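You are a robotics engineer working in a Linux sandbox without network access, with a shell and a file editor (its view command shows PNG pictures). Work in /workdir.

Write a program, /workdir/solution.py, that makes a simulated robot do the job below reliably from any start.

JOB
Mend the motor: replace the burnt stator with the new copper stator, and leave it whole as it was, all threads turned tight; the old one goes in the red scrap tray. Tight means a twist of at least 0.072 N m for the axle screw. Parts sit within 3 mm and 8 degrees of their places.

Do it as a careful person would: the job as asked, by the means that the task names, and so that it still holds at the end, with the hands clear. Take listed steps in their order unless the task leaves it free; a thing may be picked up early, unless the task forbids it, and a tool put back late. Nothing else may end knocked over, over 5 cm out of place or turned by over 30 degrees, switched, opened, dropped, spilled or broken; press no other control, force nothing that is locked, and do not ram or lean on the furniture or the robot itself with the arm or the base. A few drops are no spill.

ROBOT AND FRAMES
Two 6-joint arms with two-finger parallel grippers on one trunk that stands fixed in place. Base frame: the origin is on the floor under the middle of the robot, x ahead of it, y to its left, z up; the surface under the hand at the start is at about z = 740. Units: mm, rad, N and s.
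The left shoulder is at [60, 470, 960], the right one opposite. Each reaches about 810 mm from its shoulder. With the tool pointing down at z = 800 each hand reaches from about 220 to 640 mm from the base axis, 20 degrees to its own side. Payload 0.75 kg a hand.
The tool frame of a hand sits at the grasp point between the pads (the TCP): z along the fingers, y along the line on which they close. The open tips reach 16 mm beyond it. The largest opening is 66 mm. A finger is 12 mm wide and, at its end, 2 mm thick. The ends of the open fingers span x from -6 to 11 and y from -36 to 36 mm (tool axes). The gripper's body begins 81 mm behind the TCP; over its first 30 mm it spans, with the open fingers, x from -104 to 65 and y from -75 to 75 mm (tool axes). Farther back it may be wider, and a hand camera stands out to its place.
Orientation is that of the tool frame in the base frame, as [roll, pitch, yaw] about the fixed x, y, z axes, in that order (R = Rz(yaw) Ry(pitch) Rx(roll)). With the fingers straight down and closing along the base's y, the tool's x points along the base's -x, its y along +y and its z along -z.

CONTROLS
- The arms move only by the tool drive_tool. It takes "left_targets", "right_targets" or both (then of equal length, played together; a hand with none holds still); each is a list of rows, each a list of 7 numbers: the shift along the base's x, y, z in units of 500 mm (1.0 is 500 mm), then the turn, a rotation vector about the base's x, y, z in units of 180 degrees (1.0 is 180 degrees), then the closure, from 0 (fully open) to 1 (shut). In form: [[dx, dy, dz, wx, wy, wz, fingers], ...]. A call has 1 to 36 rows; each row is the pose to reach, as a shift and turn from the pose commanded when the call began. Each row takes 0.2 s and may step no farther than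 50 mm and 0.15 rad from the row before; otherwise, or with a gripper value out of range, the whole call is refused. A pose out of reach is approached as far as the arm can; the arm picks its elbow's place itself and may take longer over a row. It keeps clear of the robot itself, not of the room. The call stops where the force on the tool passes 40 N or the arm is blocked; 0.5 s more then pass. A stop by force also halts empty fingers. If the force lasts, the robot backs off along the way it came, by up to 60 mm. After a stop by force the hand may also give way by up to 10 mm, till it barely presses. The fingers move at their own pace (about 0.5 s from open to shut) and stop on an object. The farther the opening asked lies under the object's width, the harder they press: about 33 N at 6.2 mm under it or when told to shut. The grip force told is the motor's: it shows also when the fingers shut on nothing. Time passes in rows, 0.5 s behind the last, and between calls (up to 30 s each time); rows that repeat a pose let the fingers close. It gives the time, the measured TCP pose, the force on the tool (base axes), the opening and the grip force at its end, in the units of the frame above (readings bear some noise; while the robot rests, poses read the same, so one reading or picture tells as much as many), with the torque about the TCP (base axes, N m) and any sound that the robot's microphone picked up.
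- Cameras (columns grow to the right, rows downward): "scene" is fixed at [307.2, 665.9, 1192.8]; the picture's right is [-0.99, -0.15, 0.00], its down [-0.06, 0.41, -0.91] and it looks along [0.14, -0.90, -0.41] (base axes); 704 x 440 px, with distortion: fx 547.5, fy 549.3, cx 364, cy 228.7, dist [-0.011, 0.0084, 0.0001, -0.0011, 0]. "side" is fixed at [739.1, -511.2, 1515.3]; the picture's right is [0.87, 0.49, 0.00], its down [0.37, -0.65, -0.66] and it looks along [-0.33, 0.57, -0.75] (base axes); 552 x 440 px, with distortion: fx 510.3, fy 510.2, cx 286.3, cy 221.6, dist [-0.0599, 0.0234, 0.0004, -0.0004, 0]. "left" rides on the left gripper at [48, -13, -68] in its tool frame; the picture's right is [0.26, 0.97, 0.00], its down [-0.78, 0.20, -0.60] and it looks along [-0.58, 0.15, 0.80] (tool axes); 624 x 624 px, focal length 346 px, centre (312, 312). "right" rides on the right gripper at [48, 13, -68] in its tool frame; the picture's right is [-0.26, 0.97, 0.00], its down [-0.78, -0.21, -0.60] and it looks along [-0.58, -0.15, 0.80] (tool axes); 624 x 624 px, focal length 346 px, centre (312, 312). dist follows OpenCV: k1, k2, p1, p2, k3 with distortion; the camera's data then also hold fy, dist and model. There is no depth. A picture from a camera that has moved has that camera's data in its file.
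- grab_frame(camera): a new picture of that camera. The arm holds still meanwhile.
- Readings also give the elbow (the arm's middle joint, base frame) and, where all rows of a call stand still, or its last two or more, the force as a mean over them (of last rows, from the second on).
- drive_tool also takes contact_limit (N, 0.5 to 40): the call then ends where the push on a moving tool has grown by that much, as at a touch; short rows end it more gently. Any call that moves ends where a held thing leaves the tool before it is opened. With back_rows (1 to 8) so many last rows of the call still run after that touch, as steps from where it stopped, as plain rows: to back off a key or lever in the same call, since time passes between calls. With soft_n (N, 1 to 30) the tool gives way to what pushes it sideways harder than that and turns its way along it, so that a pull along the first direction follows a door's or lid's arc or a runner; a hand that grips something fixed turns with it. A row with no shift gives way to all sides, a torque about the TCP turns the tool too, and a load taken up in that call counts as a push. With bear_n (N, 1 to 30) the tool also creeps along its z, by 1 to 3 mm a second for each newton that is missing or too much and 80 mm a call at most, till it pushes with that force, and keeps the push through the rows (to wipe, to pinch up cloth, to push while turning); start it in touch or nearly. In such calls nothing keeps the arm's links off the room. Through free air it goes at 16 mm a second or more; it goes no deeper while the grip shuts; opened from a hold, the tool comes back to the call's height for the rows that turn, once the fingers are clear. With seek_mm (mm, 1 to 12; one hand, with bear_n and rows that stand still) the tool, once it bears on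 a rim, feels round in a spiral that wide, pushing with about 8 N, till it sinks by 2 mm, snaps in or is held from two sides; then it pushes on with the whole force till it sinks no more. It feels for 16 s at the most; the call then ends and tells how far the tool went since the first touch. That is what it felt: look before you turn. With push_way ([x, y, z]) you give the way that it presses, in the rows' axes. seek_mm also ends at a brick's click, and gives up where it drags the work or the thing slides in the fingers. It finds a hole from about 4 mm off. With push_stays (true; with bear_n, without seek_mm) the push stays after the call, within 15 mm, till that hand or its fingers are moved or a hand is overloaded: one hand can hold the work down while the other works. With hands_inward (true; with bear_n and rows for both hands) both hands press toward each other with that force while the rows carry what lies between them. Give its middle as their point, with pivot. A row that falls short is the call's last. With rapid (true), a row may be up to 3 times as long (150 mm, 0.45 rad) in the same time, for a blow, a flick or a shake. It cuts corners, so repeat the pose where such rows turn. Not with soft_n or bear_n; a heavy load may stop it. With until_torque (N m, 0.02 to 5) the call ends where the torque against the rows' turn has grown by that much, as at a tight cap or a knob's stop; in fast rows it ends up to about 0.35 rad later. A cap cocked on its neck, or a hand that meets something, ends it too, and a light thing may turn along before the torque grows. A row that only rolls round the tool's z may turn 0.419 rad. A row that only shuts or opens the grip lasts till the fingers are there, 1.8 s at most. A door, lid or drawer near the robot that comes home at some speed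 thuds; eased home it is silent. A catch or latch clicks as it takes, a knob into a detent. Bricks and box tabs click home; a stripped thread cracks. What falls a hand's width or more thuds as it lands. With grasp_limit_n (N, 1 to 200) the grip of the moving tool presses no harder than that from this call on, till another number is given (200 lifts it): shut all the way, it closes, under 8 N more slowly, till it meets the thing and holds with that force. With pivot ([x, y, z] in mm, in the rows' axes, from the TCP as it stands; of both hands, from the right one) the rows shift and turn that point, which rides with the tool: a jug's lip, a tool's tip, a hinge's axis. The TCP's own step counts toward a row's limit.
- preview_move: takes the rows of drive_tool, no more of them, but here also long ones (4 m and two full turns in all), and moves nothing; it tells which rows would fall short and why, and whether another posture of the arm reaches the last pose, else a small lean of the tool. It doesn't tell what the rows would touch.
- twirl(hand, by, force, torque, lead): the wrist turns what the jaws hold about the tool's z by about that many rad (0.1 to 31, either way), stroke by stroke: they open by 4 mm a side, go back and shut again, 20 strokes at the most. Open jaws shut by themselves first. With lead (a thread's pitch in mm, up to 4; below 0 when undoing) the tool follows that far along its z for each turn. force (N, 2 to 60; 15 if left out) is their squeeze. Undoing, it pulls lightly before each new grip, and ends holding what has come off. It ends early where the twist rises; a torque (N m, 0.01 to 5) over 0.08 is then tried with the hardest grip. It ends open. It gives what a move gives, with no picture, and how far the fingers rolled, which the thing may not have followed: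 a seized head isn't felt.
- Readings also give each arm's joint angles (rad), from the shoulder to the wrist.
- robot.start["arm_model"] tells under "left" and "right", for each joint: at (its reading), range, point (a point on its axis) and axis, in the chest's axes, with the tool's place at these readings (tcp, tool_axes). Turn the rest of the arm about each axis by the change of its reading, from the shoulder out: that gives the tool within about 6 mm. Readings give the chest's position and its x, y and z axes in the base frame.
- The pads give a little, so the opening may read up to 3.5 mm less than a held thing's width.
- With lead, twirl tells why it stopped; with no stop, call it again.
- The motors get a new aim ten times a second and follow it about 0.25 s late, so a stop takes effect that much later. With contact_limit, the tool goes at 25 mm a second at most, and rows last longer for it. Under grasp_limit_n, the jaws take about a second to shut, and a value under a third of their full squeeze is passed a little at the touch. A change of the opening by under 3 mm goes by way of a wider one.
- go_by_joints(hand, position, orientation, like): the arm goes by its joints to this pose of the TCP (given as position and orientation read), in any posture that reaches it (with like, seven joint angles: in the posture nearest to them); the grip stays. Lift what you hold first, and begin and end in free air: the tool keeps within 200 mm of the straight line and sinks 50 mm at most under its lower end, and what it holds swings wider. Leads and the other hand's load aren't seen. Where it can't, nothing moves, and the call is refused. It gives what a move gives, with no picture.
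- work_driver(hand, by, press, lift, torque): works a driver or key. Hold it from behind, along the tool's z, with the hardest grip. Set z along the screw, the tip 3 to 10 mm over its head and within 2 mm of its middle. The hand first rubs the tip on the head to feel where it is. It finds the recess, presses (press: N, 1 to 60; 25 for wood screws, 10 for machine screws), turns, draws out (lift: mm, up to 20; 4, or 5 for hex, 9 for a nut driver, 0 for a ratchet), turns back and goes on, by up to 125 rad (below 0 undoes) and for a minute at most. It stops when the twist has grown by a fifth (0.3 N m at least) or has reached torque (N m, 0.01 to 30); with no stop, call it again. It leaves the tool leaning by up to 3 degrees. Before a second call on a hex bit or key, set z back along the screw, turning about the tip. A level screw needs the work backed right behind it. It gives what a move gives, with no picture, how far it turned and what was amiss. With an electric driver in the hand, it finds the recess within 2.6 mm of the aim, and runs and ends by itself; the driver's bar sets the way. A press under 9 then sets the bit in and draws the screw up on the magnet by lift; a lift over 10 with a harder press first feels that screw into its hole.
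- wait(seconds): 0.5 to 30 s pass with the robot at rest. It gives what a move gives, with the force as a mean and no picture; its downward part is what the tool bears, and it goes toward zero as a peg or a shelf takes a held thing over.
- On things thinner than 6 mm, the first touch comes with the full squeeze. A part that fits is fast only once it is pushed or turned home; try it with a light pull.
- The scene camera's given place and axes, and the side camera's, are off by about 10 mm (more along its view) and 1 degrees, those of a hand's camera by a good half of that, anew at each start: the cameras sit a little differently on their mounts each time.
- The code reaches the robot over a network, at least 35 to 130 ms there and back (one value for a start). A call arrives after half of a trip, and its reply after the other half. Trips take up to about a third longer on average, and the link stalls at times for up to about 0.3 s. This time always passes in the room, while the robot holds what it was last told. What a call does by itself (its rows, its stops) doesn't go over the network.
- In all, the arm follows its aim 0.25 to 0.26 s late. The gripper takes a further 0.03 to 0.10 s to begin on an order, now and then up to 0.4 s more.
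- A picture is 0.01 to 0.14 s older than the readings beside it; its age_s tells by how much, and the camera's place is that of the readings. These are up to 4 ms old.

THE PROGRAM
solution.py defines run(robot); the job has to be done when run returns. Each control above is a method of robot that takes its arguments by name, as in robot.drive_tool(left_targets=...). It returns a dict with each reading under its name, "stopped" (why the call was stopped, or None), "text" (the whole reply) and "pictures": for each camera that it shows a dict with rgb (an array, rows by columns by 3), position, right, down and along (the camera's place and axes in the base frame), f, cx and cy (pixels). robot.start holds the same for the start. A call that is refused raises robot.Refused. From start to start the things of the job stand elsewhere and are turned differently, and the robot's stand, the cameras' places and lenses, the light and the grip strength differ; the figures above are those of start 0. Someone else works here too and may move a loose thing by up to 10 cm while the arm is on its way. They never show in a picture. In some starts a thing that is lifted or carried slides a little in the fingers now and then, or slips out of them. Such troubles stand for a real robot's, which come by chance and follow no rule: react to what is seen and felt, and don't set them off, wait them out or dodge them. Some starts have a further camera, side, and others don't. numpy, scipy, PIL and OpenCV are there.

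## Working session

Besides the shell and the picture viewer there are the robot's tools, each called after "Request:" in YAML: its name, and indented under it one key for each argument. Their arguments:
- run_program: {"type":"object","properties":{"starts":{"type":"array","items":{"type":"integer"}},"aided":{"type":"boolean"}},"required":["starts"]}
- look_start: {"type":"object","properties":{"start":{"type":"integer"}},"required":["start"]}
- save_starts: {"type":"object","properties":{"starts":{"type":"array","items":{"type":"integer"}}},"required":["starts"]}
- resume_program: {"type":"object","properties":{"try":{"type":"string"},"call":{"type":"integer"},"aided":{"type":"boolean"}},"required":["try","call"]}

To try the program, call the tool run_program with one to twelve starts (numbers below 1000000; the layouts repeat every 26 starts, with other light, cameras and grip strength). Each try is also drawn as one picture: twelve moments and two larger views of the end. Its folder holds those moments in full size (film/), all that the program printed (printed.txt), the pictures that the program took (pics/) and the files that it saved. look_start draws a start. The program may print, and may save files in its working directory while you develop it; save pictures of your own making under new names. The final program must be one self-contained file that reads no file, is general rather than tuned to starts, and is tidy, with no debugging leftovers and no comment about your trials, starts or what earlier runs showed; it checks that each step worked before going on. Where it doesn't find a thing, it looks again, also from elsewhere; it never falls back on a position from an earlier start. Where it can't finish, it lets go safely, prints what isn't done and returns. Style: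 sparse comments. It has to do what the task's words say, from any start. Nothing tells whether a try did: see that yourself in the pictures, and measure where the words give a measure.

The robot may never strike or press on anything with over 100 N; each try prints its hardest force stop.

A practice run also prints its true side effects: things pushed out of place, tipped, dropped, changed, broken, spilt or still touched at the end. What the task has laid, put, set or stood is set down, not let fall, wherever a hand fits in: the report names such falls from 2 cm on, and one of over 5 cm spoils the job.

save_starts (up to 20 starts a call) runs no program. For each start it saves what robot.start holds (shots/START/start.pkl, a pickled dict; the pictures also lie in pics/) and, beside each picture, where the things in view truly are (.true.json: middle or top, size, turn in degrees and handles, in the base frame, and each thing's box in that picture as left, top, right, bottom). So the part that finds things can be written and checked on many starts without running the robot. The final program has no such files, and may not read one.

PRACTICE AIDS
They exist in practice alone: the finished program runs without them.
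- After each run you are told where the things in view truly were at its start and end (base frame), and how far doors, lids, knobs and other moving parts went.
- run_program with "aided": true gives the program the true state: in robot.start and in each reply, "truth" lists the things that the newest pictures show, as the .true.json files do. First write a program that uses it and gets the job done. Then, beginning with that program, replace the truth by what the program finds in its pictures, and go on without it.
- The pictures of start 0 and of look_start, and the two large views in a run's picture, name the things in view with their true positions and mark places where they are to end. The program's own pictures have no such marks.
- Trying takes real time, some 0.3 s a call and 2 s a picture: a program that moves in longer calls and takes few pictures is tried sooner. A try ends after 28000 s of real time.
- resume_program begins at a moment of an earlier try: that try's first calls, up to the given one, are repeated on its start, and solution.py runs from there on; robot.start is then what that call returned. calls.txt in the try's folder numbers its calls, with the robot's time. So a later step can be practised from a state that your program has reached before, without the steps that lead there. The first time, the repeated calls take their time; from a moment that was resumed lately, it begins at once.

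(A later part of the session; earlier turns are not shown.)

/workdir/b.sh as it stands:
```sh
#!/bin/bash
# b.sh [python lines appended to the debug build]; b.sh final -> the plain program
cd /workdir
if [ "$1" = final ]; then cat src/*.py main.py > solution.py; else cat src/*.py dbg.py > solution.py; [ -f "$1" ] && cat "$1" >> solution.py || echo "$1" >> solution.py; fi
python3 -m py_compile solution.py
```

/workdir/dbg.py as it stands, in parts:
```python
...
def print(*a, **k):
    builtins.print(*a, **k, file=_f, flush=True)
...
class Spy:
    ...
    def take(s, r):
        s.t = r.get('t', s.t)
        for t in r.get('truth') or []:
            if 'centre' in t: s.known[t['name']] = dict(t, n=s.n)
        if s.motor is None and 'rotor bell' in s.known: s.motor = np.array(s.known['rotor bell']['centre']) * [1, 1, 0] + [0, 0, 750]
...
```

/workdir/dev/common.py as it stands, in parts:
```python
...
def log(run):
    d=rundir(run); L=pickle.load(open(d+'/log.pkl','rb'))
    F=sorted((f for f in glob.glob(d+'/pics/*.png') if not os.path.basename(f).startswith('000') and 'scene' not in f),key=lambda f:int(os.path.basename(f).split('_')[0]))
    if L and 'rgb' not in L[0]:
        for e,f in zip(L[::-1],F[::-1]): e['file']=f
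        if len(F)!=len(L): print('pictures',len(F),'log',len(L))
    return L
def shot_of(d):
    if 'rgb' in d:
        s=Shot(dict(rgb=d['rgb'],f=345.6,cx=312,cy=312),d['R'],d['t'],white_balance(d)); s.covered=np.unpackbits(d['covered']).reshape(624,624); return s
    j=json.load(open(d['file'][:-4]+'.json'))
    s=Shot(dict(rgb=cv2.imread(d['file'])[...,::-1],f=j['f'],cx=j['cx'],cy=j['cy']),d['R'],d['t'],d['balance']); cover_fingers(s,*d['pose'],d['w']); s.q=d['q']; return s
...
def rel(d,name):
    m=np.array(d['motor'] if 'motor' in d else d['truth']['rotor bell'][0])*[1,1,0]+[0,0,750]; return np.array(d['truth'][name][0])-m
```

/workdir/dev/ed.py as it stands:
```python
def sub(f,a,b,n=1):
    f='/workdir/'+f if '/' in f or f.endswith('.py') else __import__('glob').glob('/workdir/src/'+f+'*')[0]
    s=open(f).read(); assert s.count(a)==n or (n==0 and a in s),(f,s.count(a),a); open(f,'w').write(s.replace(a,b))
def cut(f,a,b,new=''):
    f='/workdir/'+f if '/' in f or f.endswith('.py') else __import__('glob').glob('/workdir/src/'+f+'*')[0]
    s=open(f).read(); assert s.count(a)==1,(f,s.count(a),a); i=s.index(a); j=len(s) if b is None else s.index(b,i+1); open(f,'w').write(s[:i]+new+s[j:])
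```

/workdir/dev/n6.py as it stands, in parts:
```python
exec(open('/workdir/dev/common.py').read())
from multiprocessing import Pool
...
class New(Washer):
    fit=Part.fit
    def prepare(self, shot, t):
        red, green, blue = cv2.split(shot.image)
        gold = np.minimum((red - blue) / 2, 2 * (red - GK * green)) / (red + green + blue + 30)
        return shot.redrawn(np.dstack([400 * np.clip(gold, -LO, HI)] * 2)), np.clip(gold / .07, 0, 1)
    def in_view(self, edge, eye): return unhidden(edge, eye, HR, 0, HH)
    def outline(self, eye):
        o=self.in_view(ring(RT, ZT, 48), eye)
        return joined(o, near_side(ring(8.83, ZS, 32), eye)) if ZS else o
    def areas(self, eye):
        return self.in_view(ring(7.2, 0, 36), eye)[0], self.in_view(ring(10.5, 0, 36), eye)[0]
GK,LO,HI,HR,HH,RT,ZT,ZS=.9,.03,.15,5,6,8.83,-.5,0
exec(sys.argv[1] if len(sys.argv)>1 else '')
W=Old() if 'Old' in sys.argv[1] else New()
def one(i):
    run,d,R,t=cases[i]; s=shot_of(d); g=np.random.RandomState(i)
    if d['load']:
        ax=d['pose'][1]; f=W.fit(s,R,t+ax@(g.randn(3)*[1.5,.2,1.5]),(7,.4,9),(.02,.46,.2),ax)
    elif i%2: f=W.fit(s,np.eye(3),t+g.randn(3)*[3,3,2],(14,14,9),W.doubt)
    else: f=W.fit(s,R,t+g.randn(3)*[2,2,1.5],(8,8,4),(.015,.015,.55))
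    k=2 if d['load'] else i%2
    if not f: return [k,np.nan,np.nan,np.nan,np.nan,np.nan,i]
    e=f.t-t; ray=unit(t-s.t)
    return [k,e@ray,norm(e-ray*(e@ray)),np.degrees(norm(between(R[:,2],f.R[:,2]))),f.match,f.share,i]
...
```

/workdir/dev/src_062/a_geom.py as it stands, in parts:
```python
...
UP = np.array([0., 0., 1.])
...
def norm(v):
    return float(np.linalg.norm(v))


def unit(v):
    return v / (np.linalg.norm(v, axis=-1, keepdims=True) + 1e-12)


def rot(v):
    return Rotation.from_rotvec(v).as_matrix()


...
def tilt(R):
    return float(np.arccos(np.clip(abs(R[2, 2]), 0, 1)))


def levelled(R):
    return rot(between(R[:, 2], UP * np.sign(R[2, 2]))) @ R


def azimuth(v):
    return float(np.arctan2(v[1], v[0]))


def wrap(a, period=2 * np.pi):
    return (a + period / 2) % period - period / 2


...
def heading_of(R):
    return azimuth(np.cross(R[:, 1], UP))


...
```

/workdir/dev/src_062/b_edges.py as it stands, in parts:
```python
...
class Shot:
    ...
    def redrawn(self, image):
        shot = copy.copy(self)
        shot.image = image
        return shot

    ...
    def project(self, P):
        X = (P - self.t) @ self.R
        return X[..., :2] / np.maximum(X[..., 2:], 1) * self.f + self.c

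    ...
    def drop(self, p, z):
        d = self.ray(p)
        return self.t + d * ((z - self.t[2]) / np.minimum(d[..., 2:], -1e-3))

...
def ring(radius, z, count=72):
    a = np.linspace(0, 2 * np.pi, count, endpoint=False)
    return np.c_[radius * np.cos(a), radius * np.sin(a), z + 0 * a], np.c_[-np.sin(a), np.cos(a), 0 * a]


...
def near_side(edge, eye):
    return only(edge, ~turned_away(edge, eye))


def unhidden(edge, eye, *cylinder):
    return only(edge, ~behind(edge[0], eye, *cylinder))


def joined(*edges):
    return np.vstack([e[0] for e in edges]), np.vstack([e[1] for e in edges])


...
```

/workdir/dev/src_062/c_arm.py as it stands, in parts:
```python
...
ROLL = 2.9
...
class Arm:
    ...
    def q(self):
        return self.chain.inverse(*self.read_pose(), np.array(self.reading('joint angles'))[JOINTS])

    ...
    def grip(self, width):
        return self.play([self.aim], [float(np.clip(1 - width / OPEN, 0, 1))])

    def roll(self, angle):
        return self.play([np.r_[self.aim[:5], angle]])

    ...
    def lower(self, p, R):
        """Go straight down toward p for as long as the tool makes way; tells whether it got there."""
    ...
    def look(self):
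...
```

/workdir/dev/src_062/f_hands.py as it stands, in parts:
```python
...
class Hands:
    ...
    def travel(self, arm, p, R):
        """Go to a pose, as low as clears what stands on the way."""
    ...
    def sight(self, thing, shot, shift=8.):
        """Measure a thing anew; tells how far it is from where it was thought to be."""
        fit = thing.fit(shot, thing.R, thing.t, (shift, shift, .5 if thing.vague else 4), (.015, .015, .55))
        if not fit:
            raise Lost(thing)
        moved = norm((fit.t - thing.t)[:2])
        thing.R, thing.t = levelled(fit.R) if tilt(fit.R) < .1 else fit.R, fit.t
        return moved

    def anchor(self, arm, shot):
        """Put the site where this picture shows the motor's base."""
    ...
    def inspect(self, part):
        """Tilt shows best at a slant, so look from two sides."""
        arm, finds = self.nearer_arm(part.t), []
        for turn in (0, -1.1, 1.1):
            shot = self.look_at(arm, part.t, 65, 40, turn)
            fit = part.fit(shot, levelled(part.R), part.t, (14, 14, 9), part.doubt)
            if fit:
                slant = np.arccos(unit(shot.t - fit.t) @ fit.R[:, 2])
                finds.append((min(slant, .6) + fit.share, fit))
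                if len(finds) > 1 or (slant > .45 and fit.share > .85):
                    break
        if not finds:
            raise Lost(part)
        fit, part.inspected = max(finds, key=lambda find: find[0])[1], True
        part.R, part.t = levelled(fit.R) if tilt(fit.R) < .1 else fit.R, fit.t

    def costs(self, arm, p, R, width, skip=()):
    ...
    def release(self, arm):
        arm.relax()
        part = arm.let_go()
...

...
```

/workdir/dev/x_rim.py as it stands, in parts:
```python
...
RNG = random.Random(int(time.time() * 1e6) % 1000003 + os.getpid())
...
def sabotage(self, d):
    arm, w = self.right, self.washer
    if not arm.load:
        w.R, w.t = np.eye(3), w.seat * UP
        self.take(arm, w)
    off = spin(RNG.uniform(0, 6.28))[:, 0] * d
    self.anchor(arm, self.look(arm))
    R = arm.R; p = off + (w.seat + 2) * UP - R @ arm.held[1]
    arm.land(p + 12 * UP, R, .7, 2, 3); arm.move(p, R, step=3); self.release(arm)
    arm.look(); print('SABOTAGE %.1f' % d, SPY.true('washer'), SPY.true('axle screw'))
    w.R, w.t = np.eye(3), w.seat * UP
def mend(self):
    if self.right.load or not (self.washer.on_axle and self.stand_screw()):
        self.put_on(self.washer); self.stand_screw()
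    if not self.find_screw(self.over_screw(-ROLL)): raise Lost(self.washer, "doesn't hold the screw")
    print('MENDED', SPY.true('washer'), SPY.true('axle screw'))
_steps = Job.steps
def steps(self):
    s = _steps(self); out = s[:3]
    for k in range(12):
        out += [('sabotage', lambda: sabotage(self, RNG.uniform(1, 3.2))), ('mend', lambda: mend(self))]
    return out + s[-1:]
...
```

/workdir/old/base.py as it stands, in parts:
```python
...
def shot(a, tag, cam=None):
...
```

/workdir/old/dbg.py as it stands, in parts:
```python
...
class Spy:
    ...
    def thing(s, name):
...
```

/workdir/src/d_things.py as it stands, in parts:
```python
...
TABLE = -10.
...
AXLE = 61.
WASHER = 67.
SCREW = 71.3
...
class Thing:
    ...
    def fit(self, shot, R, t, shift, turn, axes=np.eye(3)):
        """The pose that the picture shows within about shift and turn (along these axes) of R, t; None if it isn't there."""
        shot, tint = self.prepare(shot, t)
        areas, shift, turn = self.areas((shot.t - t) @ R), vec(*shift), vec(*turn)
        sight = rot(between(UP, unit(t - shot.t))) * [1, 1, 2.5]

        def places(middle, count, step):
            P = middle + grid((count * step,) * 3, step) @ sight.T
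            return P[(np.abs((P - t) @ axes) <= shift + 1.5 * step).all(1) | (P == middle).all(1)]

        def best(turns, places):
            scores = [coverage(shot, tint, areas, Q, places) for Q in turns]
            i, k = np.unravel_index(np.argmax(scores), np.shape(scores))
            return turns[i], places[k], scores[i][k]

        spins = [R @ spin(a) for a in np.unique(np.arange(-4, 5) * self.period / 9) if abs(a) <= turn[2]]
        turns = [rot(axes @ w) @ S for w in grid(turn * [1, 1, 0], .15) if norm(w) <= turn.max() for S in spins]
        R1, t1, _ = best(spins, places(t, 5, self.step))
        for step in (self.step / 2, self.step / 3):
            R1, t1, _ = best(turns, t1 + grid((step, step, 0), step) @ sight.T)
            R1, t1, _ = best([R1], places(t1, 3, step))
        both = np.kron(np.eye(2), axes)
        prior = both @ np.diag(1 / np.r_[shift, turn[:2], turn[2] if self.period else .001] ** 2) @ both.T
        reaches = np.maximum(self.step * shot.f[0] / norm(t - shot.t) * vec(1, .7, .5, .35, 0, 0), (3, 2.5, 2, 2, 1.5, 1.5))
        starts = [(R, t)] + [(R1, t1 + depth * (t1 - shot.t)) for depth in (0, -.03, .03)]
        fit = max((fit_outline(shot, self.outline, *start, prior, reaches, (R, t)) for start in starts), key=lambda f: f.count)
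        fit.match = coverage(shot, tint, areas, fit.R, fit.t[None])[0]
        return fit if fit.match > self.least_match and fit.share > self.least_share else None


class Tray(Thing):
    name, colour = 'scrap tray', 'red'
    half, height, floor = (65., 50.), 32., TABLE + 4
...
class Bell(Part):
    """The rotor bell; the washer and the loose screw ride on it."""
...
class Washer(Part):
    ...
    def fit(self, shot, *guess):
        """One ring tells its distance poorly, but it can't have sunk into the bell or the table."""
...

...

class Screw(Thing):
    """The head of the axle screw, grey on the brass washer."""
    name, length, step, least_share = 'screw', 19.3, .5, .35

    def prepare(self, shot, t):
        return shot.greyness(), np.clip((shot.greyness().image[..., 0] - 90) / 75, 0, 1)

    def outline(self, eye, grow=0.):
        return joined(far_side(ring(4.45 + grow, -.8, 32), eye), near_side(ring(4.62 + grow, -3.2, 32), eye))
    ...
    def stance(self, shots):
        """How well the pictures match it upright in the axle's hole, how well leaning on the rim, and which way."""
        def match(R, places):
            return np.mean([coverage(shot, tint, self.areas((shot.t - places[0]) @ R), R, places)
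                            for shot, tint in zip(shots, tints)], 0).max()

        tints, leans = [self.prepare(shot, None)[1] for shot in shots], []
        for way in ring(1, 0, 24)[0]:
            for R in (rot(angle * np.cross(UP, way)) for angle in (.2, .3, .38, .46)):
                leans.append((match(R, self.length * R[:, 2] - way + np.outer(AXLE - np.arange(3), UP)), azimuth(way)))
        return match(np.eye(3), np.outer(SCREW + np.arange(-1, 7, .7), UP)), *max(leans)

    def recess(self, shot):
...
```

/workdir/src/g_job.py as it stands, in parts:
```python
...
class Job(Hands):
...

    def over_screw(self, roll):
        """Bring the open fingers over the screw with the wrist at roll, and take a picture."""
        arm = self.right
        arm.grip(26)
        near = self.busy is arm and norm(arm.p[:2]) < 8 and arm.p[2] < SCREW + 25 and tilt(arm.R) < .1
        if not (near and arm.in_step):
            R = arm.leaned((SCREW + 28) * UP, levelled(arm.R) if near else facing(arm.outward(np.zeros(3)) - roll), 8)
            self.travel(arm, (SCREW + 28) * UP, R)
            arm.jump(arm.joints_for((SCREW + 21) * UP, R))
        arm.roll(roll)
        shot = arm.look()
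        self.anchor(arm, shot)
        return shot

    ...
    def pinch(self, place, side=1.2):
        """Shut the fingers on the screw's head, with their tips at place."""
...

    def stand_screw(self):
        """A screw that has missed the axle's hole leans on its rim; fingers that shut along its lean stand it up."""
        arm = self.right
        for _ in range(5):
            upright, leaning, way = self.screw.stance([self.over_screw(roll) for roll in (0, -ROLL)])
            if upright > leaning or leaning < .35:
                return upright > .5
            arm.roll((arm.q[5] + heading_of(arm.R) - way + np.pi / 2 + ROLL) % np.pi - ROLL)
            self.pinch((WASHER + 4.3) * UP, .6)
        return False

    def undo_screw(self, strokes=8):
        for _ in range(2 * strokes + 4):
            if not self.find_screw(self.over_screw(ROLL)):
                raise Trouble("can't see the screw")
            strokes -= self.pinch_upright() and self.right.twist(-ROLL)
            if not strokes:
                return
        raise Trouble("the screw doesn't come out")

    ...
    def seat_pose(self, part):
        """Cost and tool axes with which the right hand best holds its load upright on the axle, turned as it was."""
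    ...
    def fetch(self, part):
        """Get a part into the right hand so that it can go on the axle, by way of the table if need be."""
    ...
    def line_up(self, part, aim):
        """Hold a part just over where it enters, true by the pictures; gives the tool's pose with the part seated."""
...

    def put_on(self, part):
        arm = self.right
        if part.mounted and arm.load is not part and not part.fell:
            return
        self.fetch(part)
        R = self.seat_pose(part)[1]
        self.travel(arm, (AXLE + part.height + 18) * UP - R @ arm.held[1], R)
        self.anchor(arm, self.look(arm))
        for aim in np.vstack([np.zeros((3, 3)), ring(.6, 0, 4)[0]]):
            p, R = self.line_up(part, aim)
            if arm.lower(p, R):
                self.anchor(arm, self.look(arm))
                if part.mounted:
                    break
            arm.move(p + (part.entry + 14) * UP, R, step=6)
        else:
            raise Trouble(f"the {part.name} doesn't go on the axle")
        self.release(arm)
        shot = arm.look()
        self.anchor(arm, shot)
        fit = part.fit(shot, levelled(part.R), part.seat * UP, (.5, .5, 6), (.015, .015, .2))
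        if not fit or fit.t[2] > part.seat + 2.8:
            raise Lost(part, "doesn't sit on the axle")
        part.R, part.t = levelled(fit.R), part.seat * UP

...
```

```bash
cd /workdir; python3 - <<'EOF'
exec(open('/workdir/dev/ed.py').read())
cut('d', '''    def prepare(self, shot, t):
        brass =''', 'class Screw(Thing)', '''    def prepare(self, shot, t):
        red, green, blue = cv2.split(shot.image)
        gold = np.minimum((red - blue) / 2, 2 * (red - .9 * green)) / (red + green + blue + 30)
        return shot.redrawn(np.dstack([400 * np.clip(gold, -.03, .15)] * 2)), np.clip(gold / .07, 0, 1)

    def outline(self, eye):
        return joined(unhidden(ring(8.83, -.5, 48), eye, 5, 0, 6), near_side(ring(8.83, -6.8, 32), eye))

    def areas(self, eye):
        return [unhidden(ring(radius, 0, 36), eye, 5, 0, 6)[0] for radius in (7.2, 10.5)]

    def adopt(self, fit, shot):
        """Its height and tilt show poorly, but follow from its place: just off the middle, it leans on the axle's end."""
        pixel = shot.project(fit.t)
        off = shot.drop(pixel, self.seat + 1) * [1, 1, 0]
        lean = .24 * (2.5 < norm(off) < 13)
        self.R = rot(lean * np.cross(UP, unit(off)))
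        on_bell = norm(fit.t[:2]) < Bell.radius
        self.t = shot.drop(pixel, self.seat + 8 * lean if on_bell else max(fit.t[2], TABLE + self.height))


''')
sub('d', '''        return fit if fit.match > self.least_match and fit.share > self.least_share else None
''', '''        return fit if fit.match > self.least_match and fit.share > self.least_share else None

    def adopt(self, fit, shot):
        self.R, self.t = levelled(fit.R) if tilt(fit.R) < .1 else fit.R, fit.t
''')
sub('f', '''        thing.R, thing.t = levelled(fit.R) if tilt(fit.R) < .1 else fit.R, fit.t
''', '''        thing.adopt(fit, shot)
''')
sub('f', "finds.append((min(slant, .6) + fit.share, fit))", "finds.append((min(slant, .6) + fit.share, fit, shot))")
sub('f', '''        fit, part.inspected = max(finds, key=lambda find: find[0])[1], True
        part.R, part.t = levelled(fit.R) if tilt(fit.R) < .1 else fit.R, fit.t
''', '''        part.adopt(*max(finds, key=lambda find: find[0])[1:])
        part.inspected = True
''')
cut('d', '''        tints, leans = [self''', '''        return match(np.eye(3)''', '''        tints, leans = [self.prepare(shot, None)[1] for shot in shots], []
        for way in ring(1, 0, 24)[0]:
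            tips = np.array([out * way + (AXLE + up) * UP for out, up in ((-1, -3), (-1, -1.5), (-1, 0), (1.5, 1), (3, 1))])
            for R in (rot(angle * np.cross(UP, way)) for angle in np.arange(.2, .65, .1)):
                leans.append((match(R, tips + self.length * R[:, 2]), azimuth(way)))
''')
sub('g', "def over_screw(self, roll):", "def over_screw(self, roll, opening=26):")
sub('g', "        arm.grip(26)\n", "        arm.grip(opening)\n")
sub('g', "self.over_screw(roll) for roll in (0, -ROLL)", "self.over_screw(roll, 44) for roll in (0, -ROLL)")
sub('g', '''            self.put_on(self.washer)
            self.stand_screw()
''', '''            self.put_back_washer()
''')
sub('g', '''    def put_on(self, part):
        arm = self.right
        if part.mounted and arm.load is not part and not part.fell:
            return
        self.fetch(part)
        R = self.seat_pose(part)[1]
        self.travel(arm, (AXLE + part.height + 18) * UP - R @ arm.held[1], R)
        self.anchor(arm, self.look(arm))
''', '''    def bring(self, part):
        arm = self.right
        self.fetch(part)
        R = self.seat_pose(part)[1]
        self.travel(arm, (AXLE + part.height + 18) * UP - R @ arm.held[1], R)
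        self.anchor(arm, self.look(arm))

    def put_back_washer(self):
        """Near the axle's end is enough: standing the screw up draws the washer to the middle."""
        self.bring(self.washer)
        self.right.lower(*self.line_up(self.washer, np.zeros(3)))
        self.release(self.right)
        self.stand_screw()

    def put_on(self, part):
        arm = self.right
        if part.mounted and arm.load is not part and not part.fell:
            return
        self.bring(part)
''')
sub('dev/x_rim.py', "self.put_on(self.washer); self.stand_screw()", "self.put_back_washer()")
sub('dev/x_rim.py', "RNG.uniform(1, 3.2)", "RNG.choice([RNG.uniform(1, 3.2)] * 3 + [RNG.uniform(5, 10)])")
sub('dev/x_rim.py', "        self.take(arm, w)\n", "        if self.screw.t[2] < SCREW + 4.2 and self.screw.t[2] > 0: self.undo_screw(2)\n        self.take(arm, w)\n")
EOF
cat > dev/n8.py <<'EOF'
exec(open('/workdir/dev/common.py').read())
import re,time
sc=Screw()
for f in sorted(glob.glob('/workdir/runs/063*/out.txt')):
    run=f.split('/')[-2]; L=log(run); out=open(f).read()
    for m in re.finditer(r'#(\d+) STANCE (\S+) (\S+) (\S+) (TRUE .*)',out):
        k=[j for j,e in enumerate(L) if e['n']==int(m.group(1))][0]; t0=time.time()
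        r=sc.stance([shot_of(L[k-1]),shot_of(L[k])]); c=rel(L[k],'axle screw')@L[k]['site'][0]
        print(run,m.group(1),m.group(2),m.group(3),'-> %.2f %.2f err %4.0f'%(r[0],r[1],np.degrees(wrap(r[2]-azimuth(c)))),re.sub(r' y-?\d+| \(0\)|TRUE','',m.group(5)),'%.2fs'%(time.time()-t0))
EOF
python3 dev/n8.py
```

```text
063_start14 116 0.06 0.44 -> 0.06 0.73 err    0  [-4.  0. 68.] t31  [-2.  0. 64.] t13 0.48s
063_start14 126 0.88 0.54 -> 0.88 0.53 err -150  [ 0.  0. 66.] t0  [ 0.  0. 62.] t0 0.47s
063_start14 162 -0.10 0.34 -> -0.10 0.54 err   -1  [-3.  5. 71.] t20  [-1.  3. 64.] t14 0.45s
063_start14 176 -0.07 0.34 -> -0.07 0.50 err   -1  [-3.  5. 71.] t20  [-1.  3. 64.] t14 0.45s
063_start14 202 -0.10 0.32 -> -0.10 0.52 err   -1  [-3.  5. 71.] t20  [-1.  3. 64.] t14 0.45s
063_start14 256 0.89 0.52 -> 0.89 0.52 err -150  [ 0.  0. 66.] t0  [ 0.  0. 62.] t0 0.46s
063_start14 297 0.04 0.77 -> 0.04 0.76 err  -11  [-1.  2. 67.] t17  [-1.  2. 64.] t14 0.45s
063_start14 307 0.88 0.53 -> 0.88 0.53 err -150  [ 0.  0. 66.] t0  [ 0.  0. 62.] t0 0.45s
063_start14 342 -0.02 0.41 -> -0.02 0.48 err    4  [ 2. -4. 68.] t31  [ 1. -2. 64.] t14 0.46s
063_start14 355 0.91 0.55 -> 0.91 0.55 err -150  [ 0.  0. 66.] t0  [ 0.  0. 62.] t0 0.45s
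063_start14 390 0.92 0.52 -> 0.92 0.52 err -165  [ 0.  0. 66.] t0  [ 0.  0. 62.] t0 0.45s
063_start14 430 0.06 0.30 -> 0.06 0.48 err    7  [ 5.  4. 71.] t24  [ 3.  2. 64.] t15 0.45s
063_start14 444 0.06 0.29 -> 0.06 0.48 err    7  [ 5.  4. 71.] t24  [ 3.  2. 64.] t15 0.46s
063_start14 474 0.05 0.29 -> 0.05 0.48 err    7  [ 5.  4. 71.] t24  [ 3.  2. 64.] t15 0.45s
063_start14 516 0.94 0.52 -> 0.94 0.52 err -150  [ 0.  0. 66.] t0  [ 0.  0. 62.] t0 0.46s
063_start14 555 0.22 0.73 -> 0.22 0.65 err   -3  [-2.  1. 70.] t21  [ 0.  0. 62.] t0 0.46s
063_start14 567 0.90 0.53 -> 0.90 0.54 err -150  [ 0.  0. 66.] t0  [ 0.  0. 62.] t0 0.46s
063_start14 603 -0.01 0.28 -> -0.01 0.53 err   -5  [ 6. -5. 70.] t31  [ 3. -3. 64.] t14 0.47s
063_start14 617 -0.01 0.27 -> -0.01 0.55 err   -5  [ 6. -5. 70.] t31  [ 3. -3. 64.] t14 0.47s
063_start2 123 -0.05 0.23 -> -0.05 0.44 err   13  [-4.  2. 67.] t33  [-3.  1. 64.] t14 0.46s
063_start2 129 -0.06 0.29 -> -0.06 0.48 err   -2  [-4.  2. 67.] t32  [-3.  1. 64.] t14 0.46s
063_start2 151 -0.02 0.29 -> -0.02 0.49 err   -2  [-4.  2. 67.] t32  [-3.  1. 64.] t14 0.47s
063_start20 125 0.73 0.49 -> 0.73 0.47 err    0  [ 0.  0. 66.] t0  [ 0.  1. 62.] t0 0.55s
063_start25 134 0.08 0.20 -> 0.08 0.39 err   -8  [ 7. -1. 70.] t33  [ 4.  0. 64.] t15 0.46s
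063_start25 148 0.07 0.23 -> 0.07 0.43 err    7  [ 7. -1. 70.] t33  [ 4.  0. 64.] t15 0.46s
063_start25 178 0.06 0.23 -> 0.06 0.40 err    7  [ 7. -1. 70.] t33  [ 4.  0. 64.] t15 0.46s
063_start25 205 0.06 0.21 -> 0.06 0.40 err    7  [ 7. -1. 70.] t33  [ 4.  0. 64.] t15 0.46s
063_start25 237 0.11 0.22 -> 0.11 0.21 err -146  [11. -4. 67.] t30  [10. -3. 64.] t14 0.46s
063_start5 159 0.83 0.49 -> 0.83 0.49 err   15  [ 0.  0. 66.] t0  [ 0.  0. 62.] t0 0.46s
063_start5 198 0.01 0.21 -> 0.01 0.36 err    8  [ 1. -7. 70.] t32  [ 1. -3. 64.] t14 0.46s
063_start5 208 -0.06 0.26 -> -0.06 0.50 err    2  [ 1. -4. 68.] t32  [ 1. -3. 64.] t14 0.47s
063_start5 238 -0.05 0.24 -> -0.05 0.50 err    2  [ 1. -4. 68.] t32  [ 1. -3. 64.] t14 0.46s
063_start5 271 0.83 0.52 -> 0.83 0.52 err   15  [ 0.  0. 66.] t0  [ 0.  0. 62.] t0 0.48s
063_start5 305 0.07 0.59 -> 0.07 0.78 err    1  [-3. -3. 68.] t29  [-2. -2. 64.] t13 0.47s
063_start5 314 0.71 0.43 -> 0.71 0.44 err   15  [ 0.  0. 66.] t0  [ 0.  0. 62.] t0 0.46s
063_start5 352 0.03 0.15 -> 0.03 0.38 err   -5  [-7. -5. 70.] t34  [-4. -3. 64.] t16 0.46s
063_start5 366 0.01 0.16 -> 0.01 0.40 err   -5  [-7. -5. 70.] t34  [-4. -3. 64.] t16 0.48s
063_start5 392 0.03 0.17 -> 0.03 0.41 err   -5  [-7. -5. 70.] t34  [-4. -3. 64.] t16 0.46s
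063_start5 419 0.03 0.16 -> 0.03 0.20 err   22  [-5. -7. 68.] t22  [-5. -6. 64.] t14 0.46s
063_start5 431 -0.02 0.20 -> -0.02 0.43 err    5  [-4. -6. 68.] t18  [-5. -6. 64.] t14 0.46s
063_start5 443 0.03 0.23 -> 0.03 0.38 err    5  [-4. -6. 68.] t18  [-5. -6. 64.] t14 0.46s
063_start5 455 0.02 0.23 -> 0.02 0.42 err    5  [-4. -6. 68.] t17  [-5. -6. 64.] t14 0.52s
063_start9 162 -0.04 0.20 -> -0.04 0.40 err  -15  [ 8.  0. 70.] t28  [ 5.  1. 64.] t14 0.46s
063_start9 172 -0.02 0.16 -> -0.02 0.38 err    6  [ 1.  9. 69.] t44  [ 1.  6. 65.] t25 0.46s
063_start9 202 -0.03 0.18 -> -0.03 0.46 err    6  [ 1.  9. 69.] t44  [ 1.  6. 65.] t25 0.46s
063_start9 241 0.29 0.57 -> 0.29 0.58 err    0  [ 2.  0. 70.] t18  [ 0.  1. 62.] t0 0.46s
063_start9 251 0.70 0.48 -> 0.70 0.45 err   15  [ 0.  0. 66.] t0  [ 0.  0. 62.] t0 0.46s
063_start9 289 0.01 0.34 -> 0.01 0.48 err    0  [-3.  3. 68.] t31  [-1.  2. 64.] t13 0.46s
063_start9 303 0.01 0.35 -> 0.01 0.54 err    0  [-3.  3. 68.] t31  [-1.  2. 64.] t13 0.46s
063_start9 315 0.69 0.45 -> 0.69 0.44 err   15  [ 0.  0. 66.] t0  [ 0.  0. 62.] t0 0.56s
```

```bash
cd /workdir; python3 - <<'EOF'
exec(open('/workdir/dev/ed.py').read())
cut('g', '    def stand_screw(self):', '    def undo_screw', '''    def stand_screw(self):
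        """A screw that has missed the axle's hole leans on its rim; fingers that shut along its lean stand it up."""
        arm, washer = self.right, self.washer
        for _ in range(5):
            shots = [self.over_screw(roll, 44) for roll in (0, -ROLL)]
            upright, leaning, way = self.screw.stance(shots)
            if upright > max(leaning, .5):
                return True
            for shot in shots:
                fit = washer.fit(shot, washer.R, washer.t, (8, 8, 3), washer.doubt)
                if fit:
                    washer.adopt(fit, shot)
            if leaning < .3 or norm(washer.t[:2]) > 7.5:
                break
            arm.roll((arm.q[5] + heading_of(arm.R) - way + np.pi / 2 + ROLL) % np.pi - ROLL)
            self.pinch((WASHER + 4.3) * UP, .6)
        return False

''')
sub('dev/x_rim.py', "self.screw.t[2] < SCREW + 4.2 and self.screw.t[2] > 0", "SPY.known['axle screw']['centre'][2] < 815.5")
EOF
./b.sh dev/x_rim.py
```

```text
(no output)
```

Request:
run_program:
  starts: [2,5,9,14,20,25]
  aided: true

```text
start 2: the program ran to its end; ended at 756 s after 640 calls; force stops 1, the hardest at 40 N; side effects: none; picture: runs/064_start2/film.png
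truly, at the start (base frame, mm): copper stator middle [527.0, -3.0, 754.0], turned 79.0 degrees; rotor bell middle [465.0, -50.0, 792.0], turned -90.0 degrees; brass cup washer middle [465.0, -50.0, 812.0], turned -90.0 degrees; axle screw middle [465.0, -50.0, 811.0], turned -90.0 degrees; burnt stator middle [465.0, -50.0, 784.0], turned -90.0 degrees; scrap top [350.0, 138.0, 744.0], turned -114.0 degrees; yellow screwdriver middle [415.0, -273.0, 824.0], turned -61.0 degrees; red scrap tray middle [350.0, 138.0, 756.0], turned -114.0 degrees; screwdriver holder middle [405.0, -256.0, 768.0], turned -61.0 degrees; stator holder middle [480.0, 165.0, 749.0], turned -90.0 degrees; motor leaflet middle [730.0, -150.0, 873.0], turned -102.0 degrees
truly, at the end (base frame, mm): copper stator middle [527.0, -3.0, 754.0], turned 79.0 degrees; ball bearing middle [465.0, -50.0, 798.0], turned -89.0 degrees; rotor bell middle [465.0, -50.0, 792.0], turned -89.0 degrees; brass cup washer middle [465.0, -50.0, 812.0], turned 151.0 degrees; axle screw middle [465.0, -50.0, 816.0], turned 31.0 degrees; burnt stator middle [465.0, -50.0, 784.0], turned -89.0 degrees; scrap top [350.0, 138.0, 744.0], turned -114.0 degrees; yellow screwdriver middle [415.0, -273.0, 824.0], turned -61.0 degrees; screwdriver holder middle [405.0, -256.0, 768.0], turned -61.0 degrees; stator holder middle [480.0, 165.0, 749.0], turned -90.0 degrees; red scrap tray middle [350.0, 138.0, 756.0], turned -114.0 degrees; motor leaflet middle [730.0, -150.0, 873.0], turned -102.0 degrees

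start 5: the program ran to its end; ended at 851 s after 640 calls; force stops 0; side effects: none; picture: runs/064_start5/film.png
truly, at the start (base frame, mm): copper stator middle [475.0, -102.0, 759.0], turned -109.0 degrees; ball bearing middle [515.0, -100.0, 798.0], turned -90.0 degrees; rotor bell middle [515.0, -100.0, 792.0], turned -90.0 degrees; brass cup washer middle [515.0, -100.0, 812.0], turned -90.0 degrees; axle screw middle [515.0, -100.0, 811.0], turned -90.0 degrees; burnt stator middle [515.0, -100.0, 784.0], turned -90.0 degrees; scrap top [381.0, 55.0, 744.0], turned -81.0 degrees; yellow screwdriver middle [440.0, -221.0, 824.0], turned -54.0 degrees; screwdriver holder middle [428.0, -205.0, 768.0], turned -54.0 degrees; red scrap tray middle [381.0, 55.0, 756.0], turned -81.0 degrees; stator holder middle [530.0, 115.0, 749.0], turned -90.0 degrees
truly, at the end (base frame, mm): copper stator middle [475.0, -102.0, 759.0], turned -109.0 degrees; ball bearing middle [515.0, -100.0, 798.0], turned -90.0 degrees; rotor bell middle [515.0, -100.0, 792.0], turned -90.0 degrees; brass cup washer middle [515.0, -100.0, 812.0], turned 39.0 degrees; axle screw middle [515.0, -100.0, 816.0], turned 58.0 degrees; burnt stator middle [515.0, -100.0, 784.0], turned -90.0 degrees; scrap top [381.0, 55.0, 744.0], turned -81.0 degrees; yellow screwdriver middle [440.0, -221.0, 824.0], turned -54.0 degrees; screwdriver holder middle [428.0, -205.0, 768.0], turned -54.0 degrees; red scrap tray middle [381.0, 55.0, 756.0], turned -81.0 degrees; motor leaflet middle [747.0, -31.0, 873.0], turned -108.0 degrees; stator holder middle [530.0, 115.0, 749.0], turned -90.0 degrees

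start 9: the program ran to its end; ended at 829 s after 640 calls; force stops 0; side effects: none; picture: runs/064_start9/film.png
truly, at the start (base frame, mm): copper stator middle [328.0, -88.0, 749.0], turned -114.0 degrees; rotor bell middle [465.0, -100.0, 792.0], turned -90.0 degrees; brass cup washer middle [465.0, -100.0, 812.0], turned -90.0 degrees; axle screw middle [465.0, -100.0, 811.0], turned -90.0 degrees; burnt stator middle [465.0, -100.0, 784.0], turned -90.0 degrees; scrap top [318.0, 121.0, 744.0], turned -87.0 degrees; red scrap tray middle [318.0, 121.0, 756.0], turned -87.0 degrees; yellow screwdriver middle [461.0, -319.0, 824.0], turned -90.0 degrees; stator holder middle [480.0, 115.0, 749.0], turned -90.0 degrees; screwdriver holder middle [461.0, -299.0, 768.0], turned -90.0 degrees
truly, at the end (base frame, mm): copper stator middle [328.0, -88.0, 749.0], turned -114.0 degrees; ball bearing middle [465.0, -100.0, 798.0], turned -90.0 degrees; rotor bell middle [465.0, -100.0, 792.0], turned -90.0 degrees; brass cup washer middle [465.0, -100.0, 812.0], turned -103.0 degrees; axle screw middle [465.0, -100.0, 816.0], turned 125.0 degrees; burnt stator middle [465.0, -100.0, 784.0], turned -90.0 degrees; scrap top [318.0, 121.0, 744.0], turned -87.0 degrees; yellow screwdriver middle [461.0, -319.0, 824.0], turned -90.0 degrees; screwdriver holder middle [461.0, -299.0, 768.0], turned -90.0 degrees; stator holder middle [480.0, 115.0, 749.0], turned -90.0 degrees; red scrap tray middle [318.0, 121.0, 756.0], turned -87.0 degrees; motor leaflet middle [760.0, -191.0, 873.0], turned -98.0 degrees

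start 14: the program ran to its end; ended at 803 s after 640 calls; force stops 0; side effects: none; picture: runs/064_start14/film.png
truly, at the start (base frame, mm): copper stator middle [483.0, 187.0, 749.0], turned 150.0 degrees; ball bearing middle [465.0, -100.0, 798.0], turned -90.0 degrees; rotor bell middle [465.0, -100.0, 792.0], turned -90.0 degrees; brass cup washer middle [465.0, -100.0, 812.0], turned -90.0 degrees; axle screw middle [465.0, -100.0, 811.0], turned -90.0 degrees; burnt stator middle [465.0, -100.0, 784.0], turned -90.0 degrees; scrap top [358.0, 172.0, 744.0], turned -95.0 degrees; yellow screwdriver middle [392.0, -376.0, 824.0], turned -82.0 degrees; red scrap tray middle [358.0, 172.0, 756.0], turned -95.0 degrees; screwdriver holder middle [389.0, -356.0, 768.0], turned -82.0 degrees; stator holder middle [480.0, 115.0, 749.0], turned -90.0 degrees; motor leaflet middle [666.0, -51.0, 873.0], turned -94.0 degrees
truly, at the end (base frame, mm): copper stator middle [483.0, 187.0, 749.0], turned 150.0 degrees; ball bearing middle [465.0, -100.0, 798.0], turned -90.0 degrees; rotor bell middle [465.0, -100.0, 792.0], turned -90.0 degrees; brass cup washer middle [465.0, -100.0, 812.0], turned -14.0 degrees; axle screw middle [465.0, -100.0, 816.0], turned 155.0 degrees; burnt stator middle [465.0, -100.0, 784.0], turned -90.0 degrees; scrap top [358.0, 172.0, 744.0], turned -95.0 degrees; motor leaflet middle [666.0, -51.0, 873.0], turned -94.0 degrees; stator holder middle [480.0, 115.0, 749.0], turned -90.0 degrees; yellow screwdriver middle [392.0, -376.0, 824.0], turned -82.0 degrees; screwdriver holder middle [389.0, -356.0, 768.0], turned -82.0 degrees; red scrap tray middle [358.0, 172.0, 756.0], turned -95.0 degrees

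start 20: the program ran to its end; ended at 816 s after 640 calls; force stops 0; side effects: none; picture: runs/064_start20/film.png
truly, at the start (base frame, mm): copper stator middle [370.0, -54.0, 757.0], turned -50.0 degrees; ball bearing middle [465.0, -200.0, 798.0], turned -90.0 degrees; rotor bell middle [465.0, -200.0, 792.0], turned -90.0 degrees; brass cup washer middle [465.0, -200.0, 812.0], turned -90.0 degrees; axle screw middle [465.0, -200.0, 811.0], turned -90.0 degrees; burnt stator middle [465.0, -200.0, 784.0], turned -90.0 degrees; scrap top [369.0, 118.0, 744.0], turned -72.0 degrees; yellow screwdriver middle [517.0, -445.0, 824.0], turned -50.0 degrees; red scrap tray middle [369.0, 118.0, 756.0], turned -72.0 degrees; screwdriver holder middle [504.0, -430.0, 768.0], turned -50.0 degrees; stator holder middle [381.0, -92.0, 749.0], turned -56.0 degrees; motor leaflet middle [692.0, -116.0, 873.0], turned -86.0 degrees
truly, at the end (base frame, mm): copper stator middle [370.0, -54.0, 757.0], turned -50.0 degrees; ball bearing middle [465.0, -200.0, 798.0], turned -90.0 degrees; rotor bell middle [465.0, -200.0, 792.0], turned -90.0 degrees; brass cup washer middle [462.0, -201.0, 814.0], turned -135.0 degrees; axle screw middle [462.0, -202.0, 821.0], turned -33.0 degrees; burnt stator middle [465.0, -200.0, 784.0], turned -90.0 degrees; scrap top [369.0, 118.0, 744.0], turned -72.0 degrees; stator holder middle [381.0, -92.0, 749.0], turned -56.0 degrees; motor leaflet middle [692.0, -116.0, 873.0], turned -86.0 degrees; yellow screwdriver middle [517.0, -445.0, 824.0], turned -50.0 degrees; screwdriver holder middle [504.0, -430.0, 768.0], turned -50.0 degrees; red scrap tray middle [369.0, 118.0, 756.0], turned -72.0 degrees

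start 25: the program ran to its end; ended at 777 s after 640 calls; force stops 0; side effects: lm bell is still touched; picture: runs/064_start25/film.png
truly, at the start (base frame, mm): copper stator middle [606.0, -170.0, 749.0], turned 34.0 degrees; rotor bell middle [515.0, -200.0, 792.0], turned -90.0 degrees; brass cup washer middle [515.0, -200.0, 812.0], turned -90.0 degrees; axle screw middle [515.0, -200.0, 811.0], turned -90.0 degrees; scrap top [370.0, -14.0, 744.0], turned -98.0 degrees; yellow screwdriver middle [405.0, -469.0, 824.0], turned -68.0 degrees; red scrap tray middle [370.0, -14.0, 756.0], turned -98.0 degrees; screwdriver holder middle [397.0, -450.0, 768.0], turned -68.0 degrees; stator holder middle [530.0, 15.0, 749.0], turned -90.0 degrees
truly, at the end (base frame, mm): copper stator middle [606.0, -170.0, 749.0], turned 34.0 degrees; ball bearing middle [515.0, -200.0, 798.0], turned -90.0 degrees; rotor bell middle [515.0, -200.0, 792.0], turned -90.0 degrees; brass cup washer middle [515.0, -200.0, 812.0], turned -62.0 degrees; axle screw middle [515.0, -200.0, 816.0], turned 42.0 degrees; burnt stator middle [515.0, -200.0, 784.0], turned -90.0 degrees; scrap top [370.0, -14.0, 744.0], turned -98.0 degrees; stator holder middle [530.0, 15.0, 749.0], turned -90.0 degrees; red scrap tray middle [370.0, -14.0, 756.0], turned -98.0 degrees; motor leaflet middle [778.0, -229.0, 873.0], turned -93.0 degrees; screwdriver holder middle [397.0, -450.0, 768.0], turned -68.0 degrees; yellow screwdriver middle [405.0, -469.0, 824.0], turned -68.0 degrees
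```

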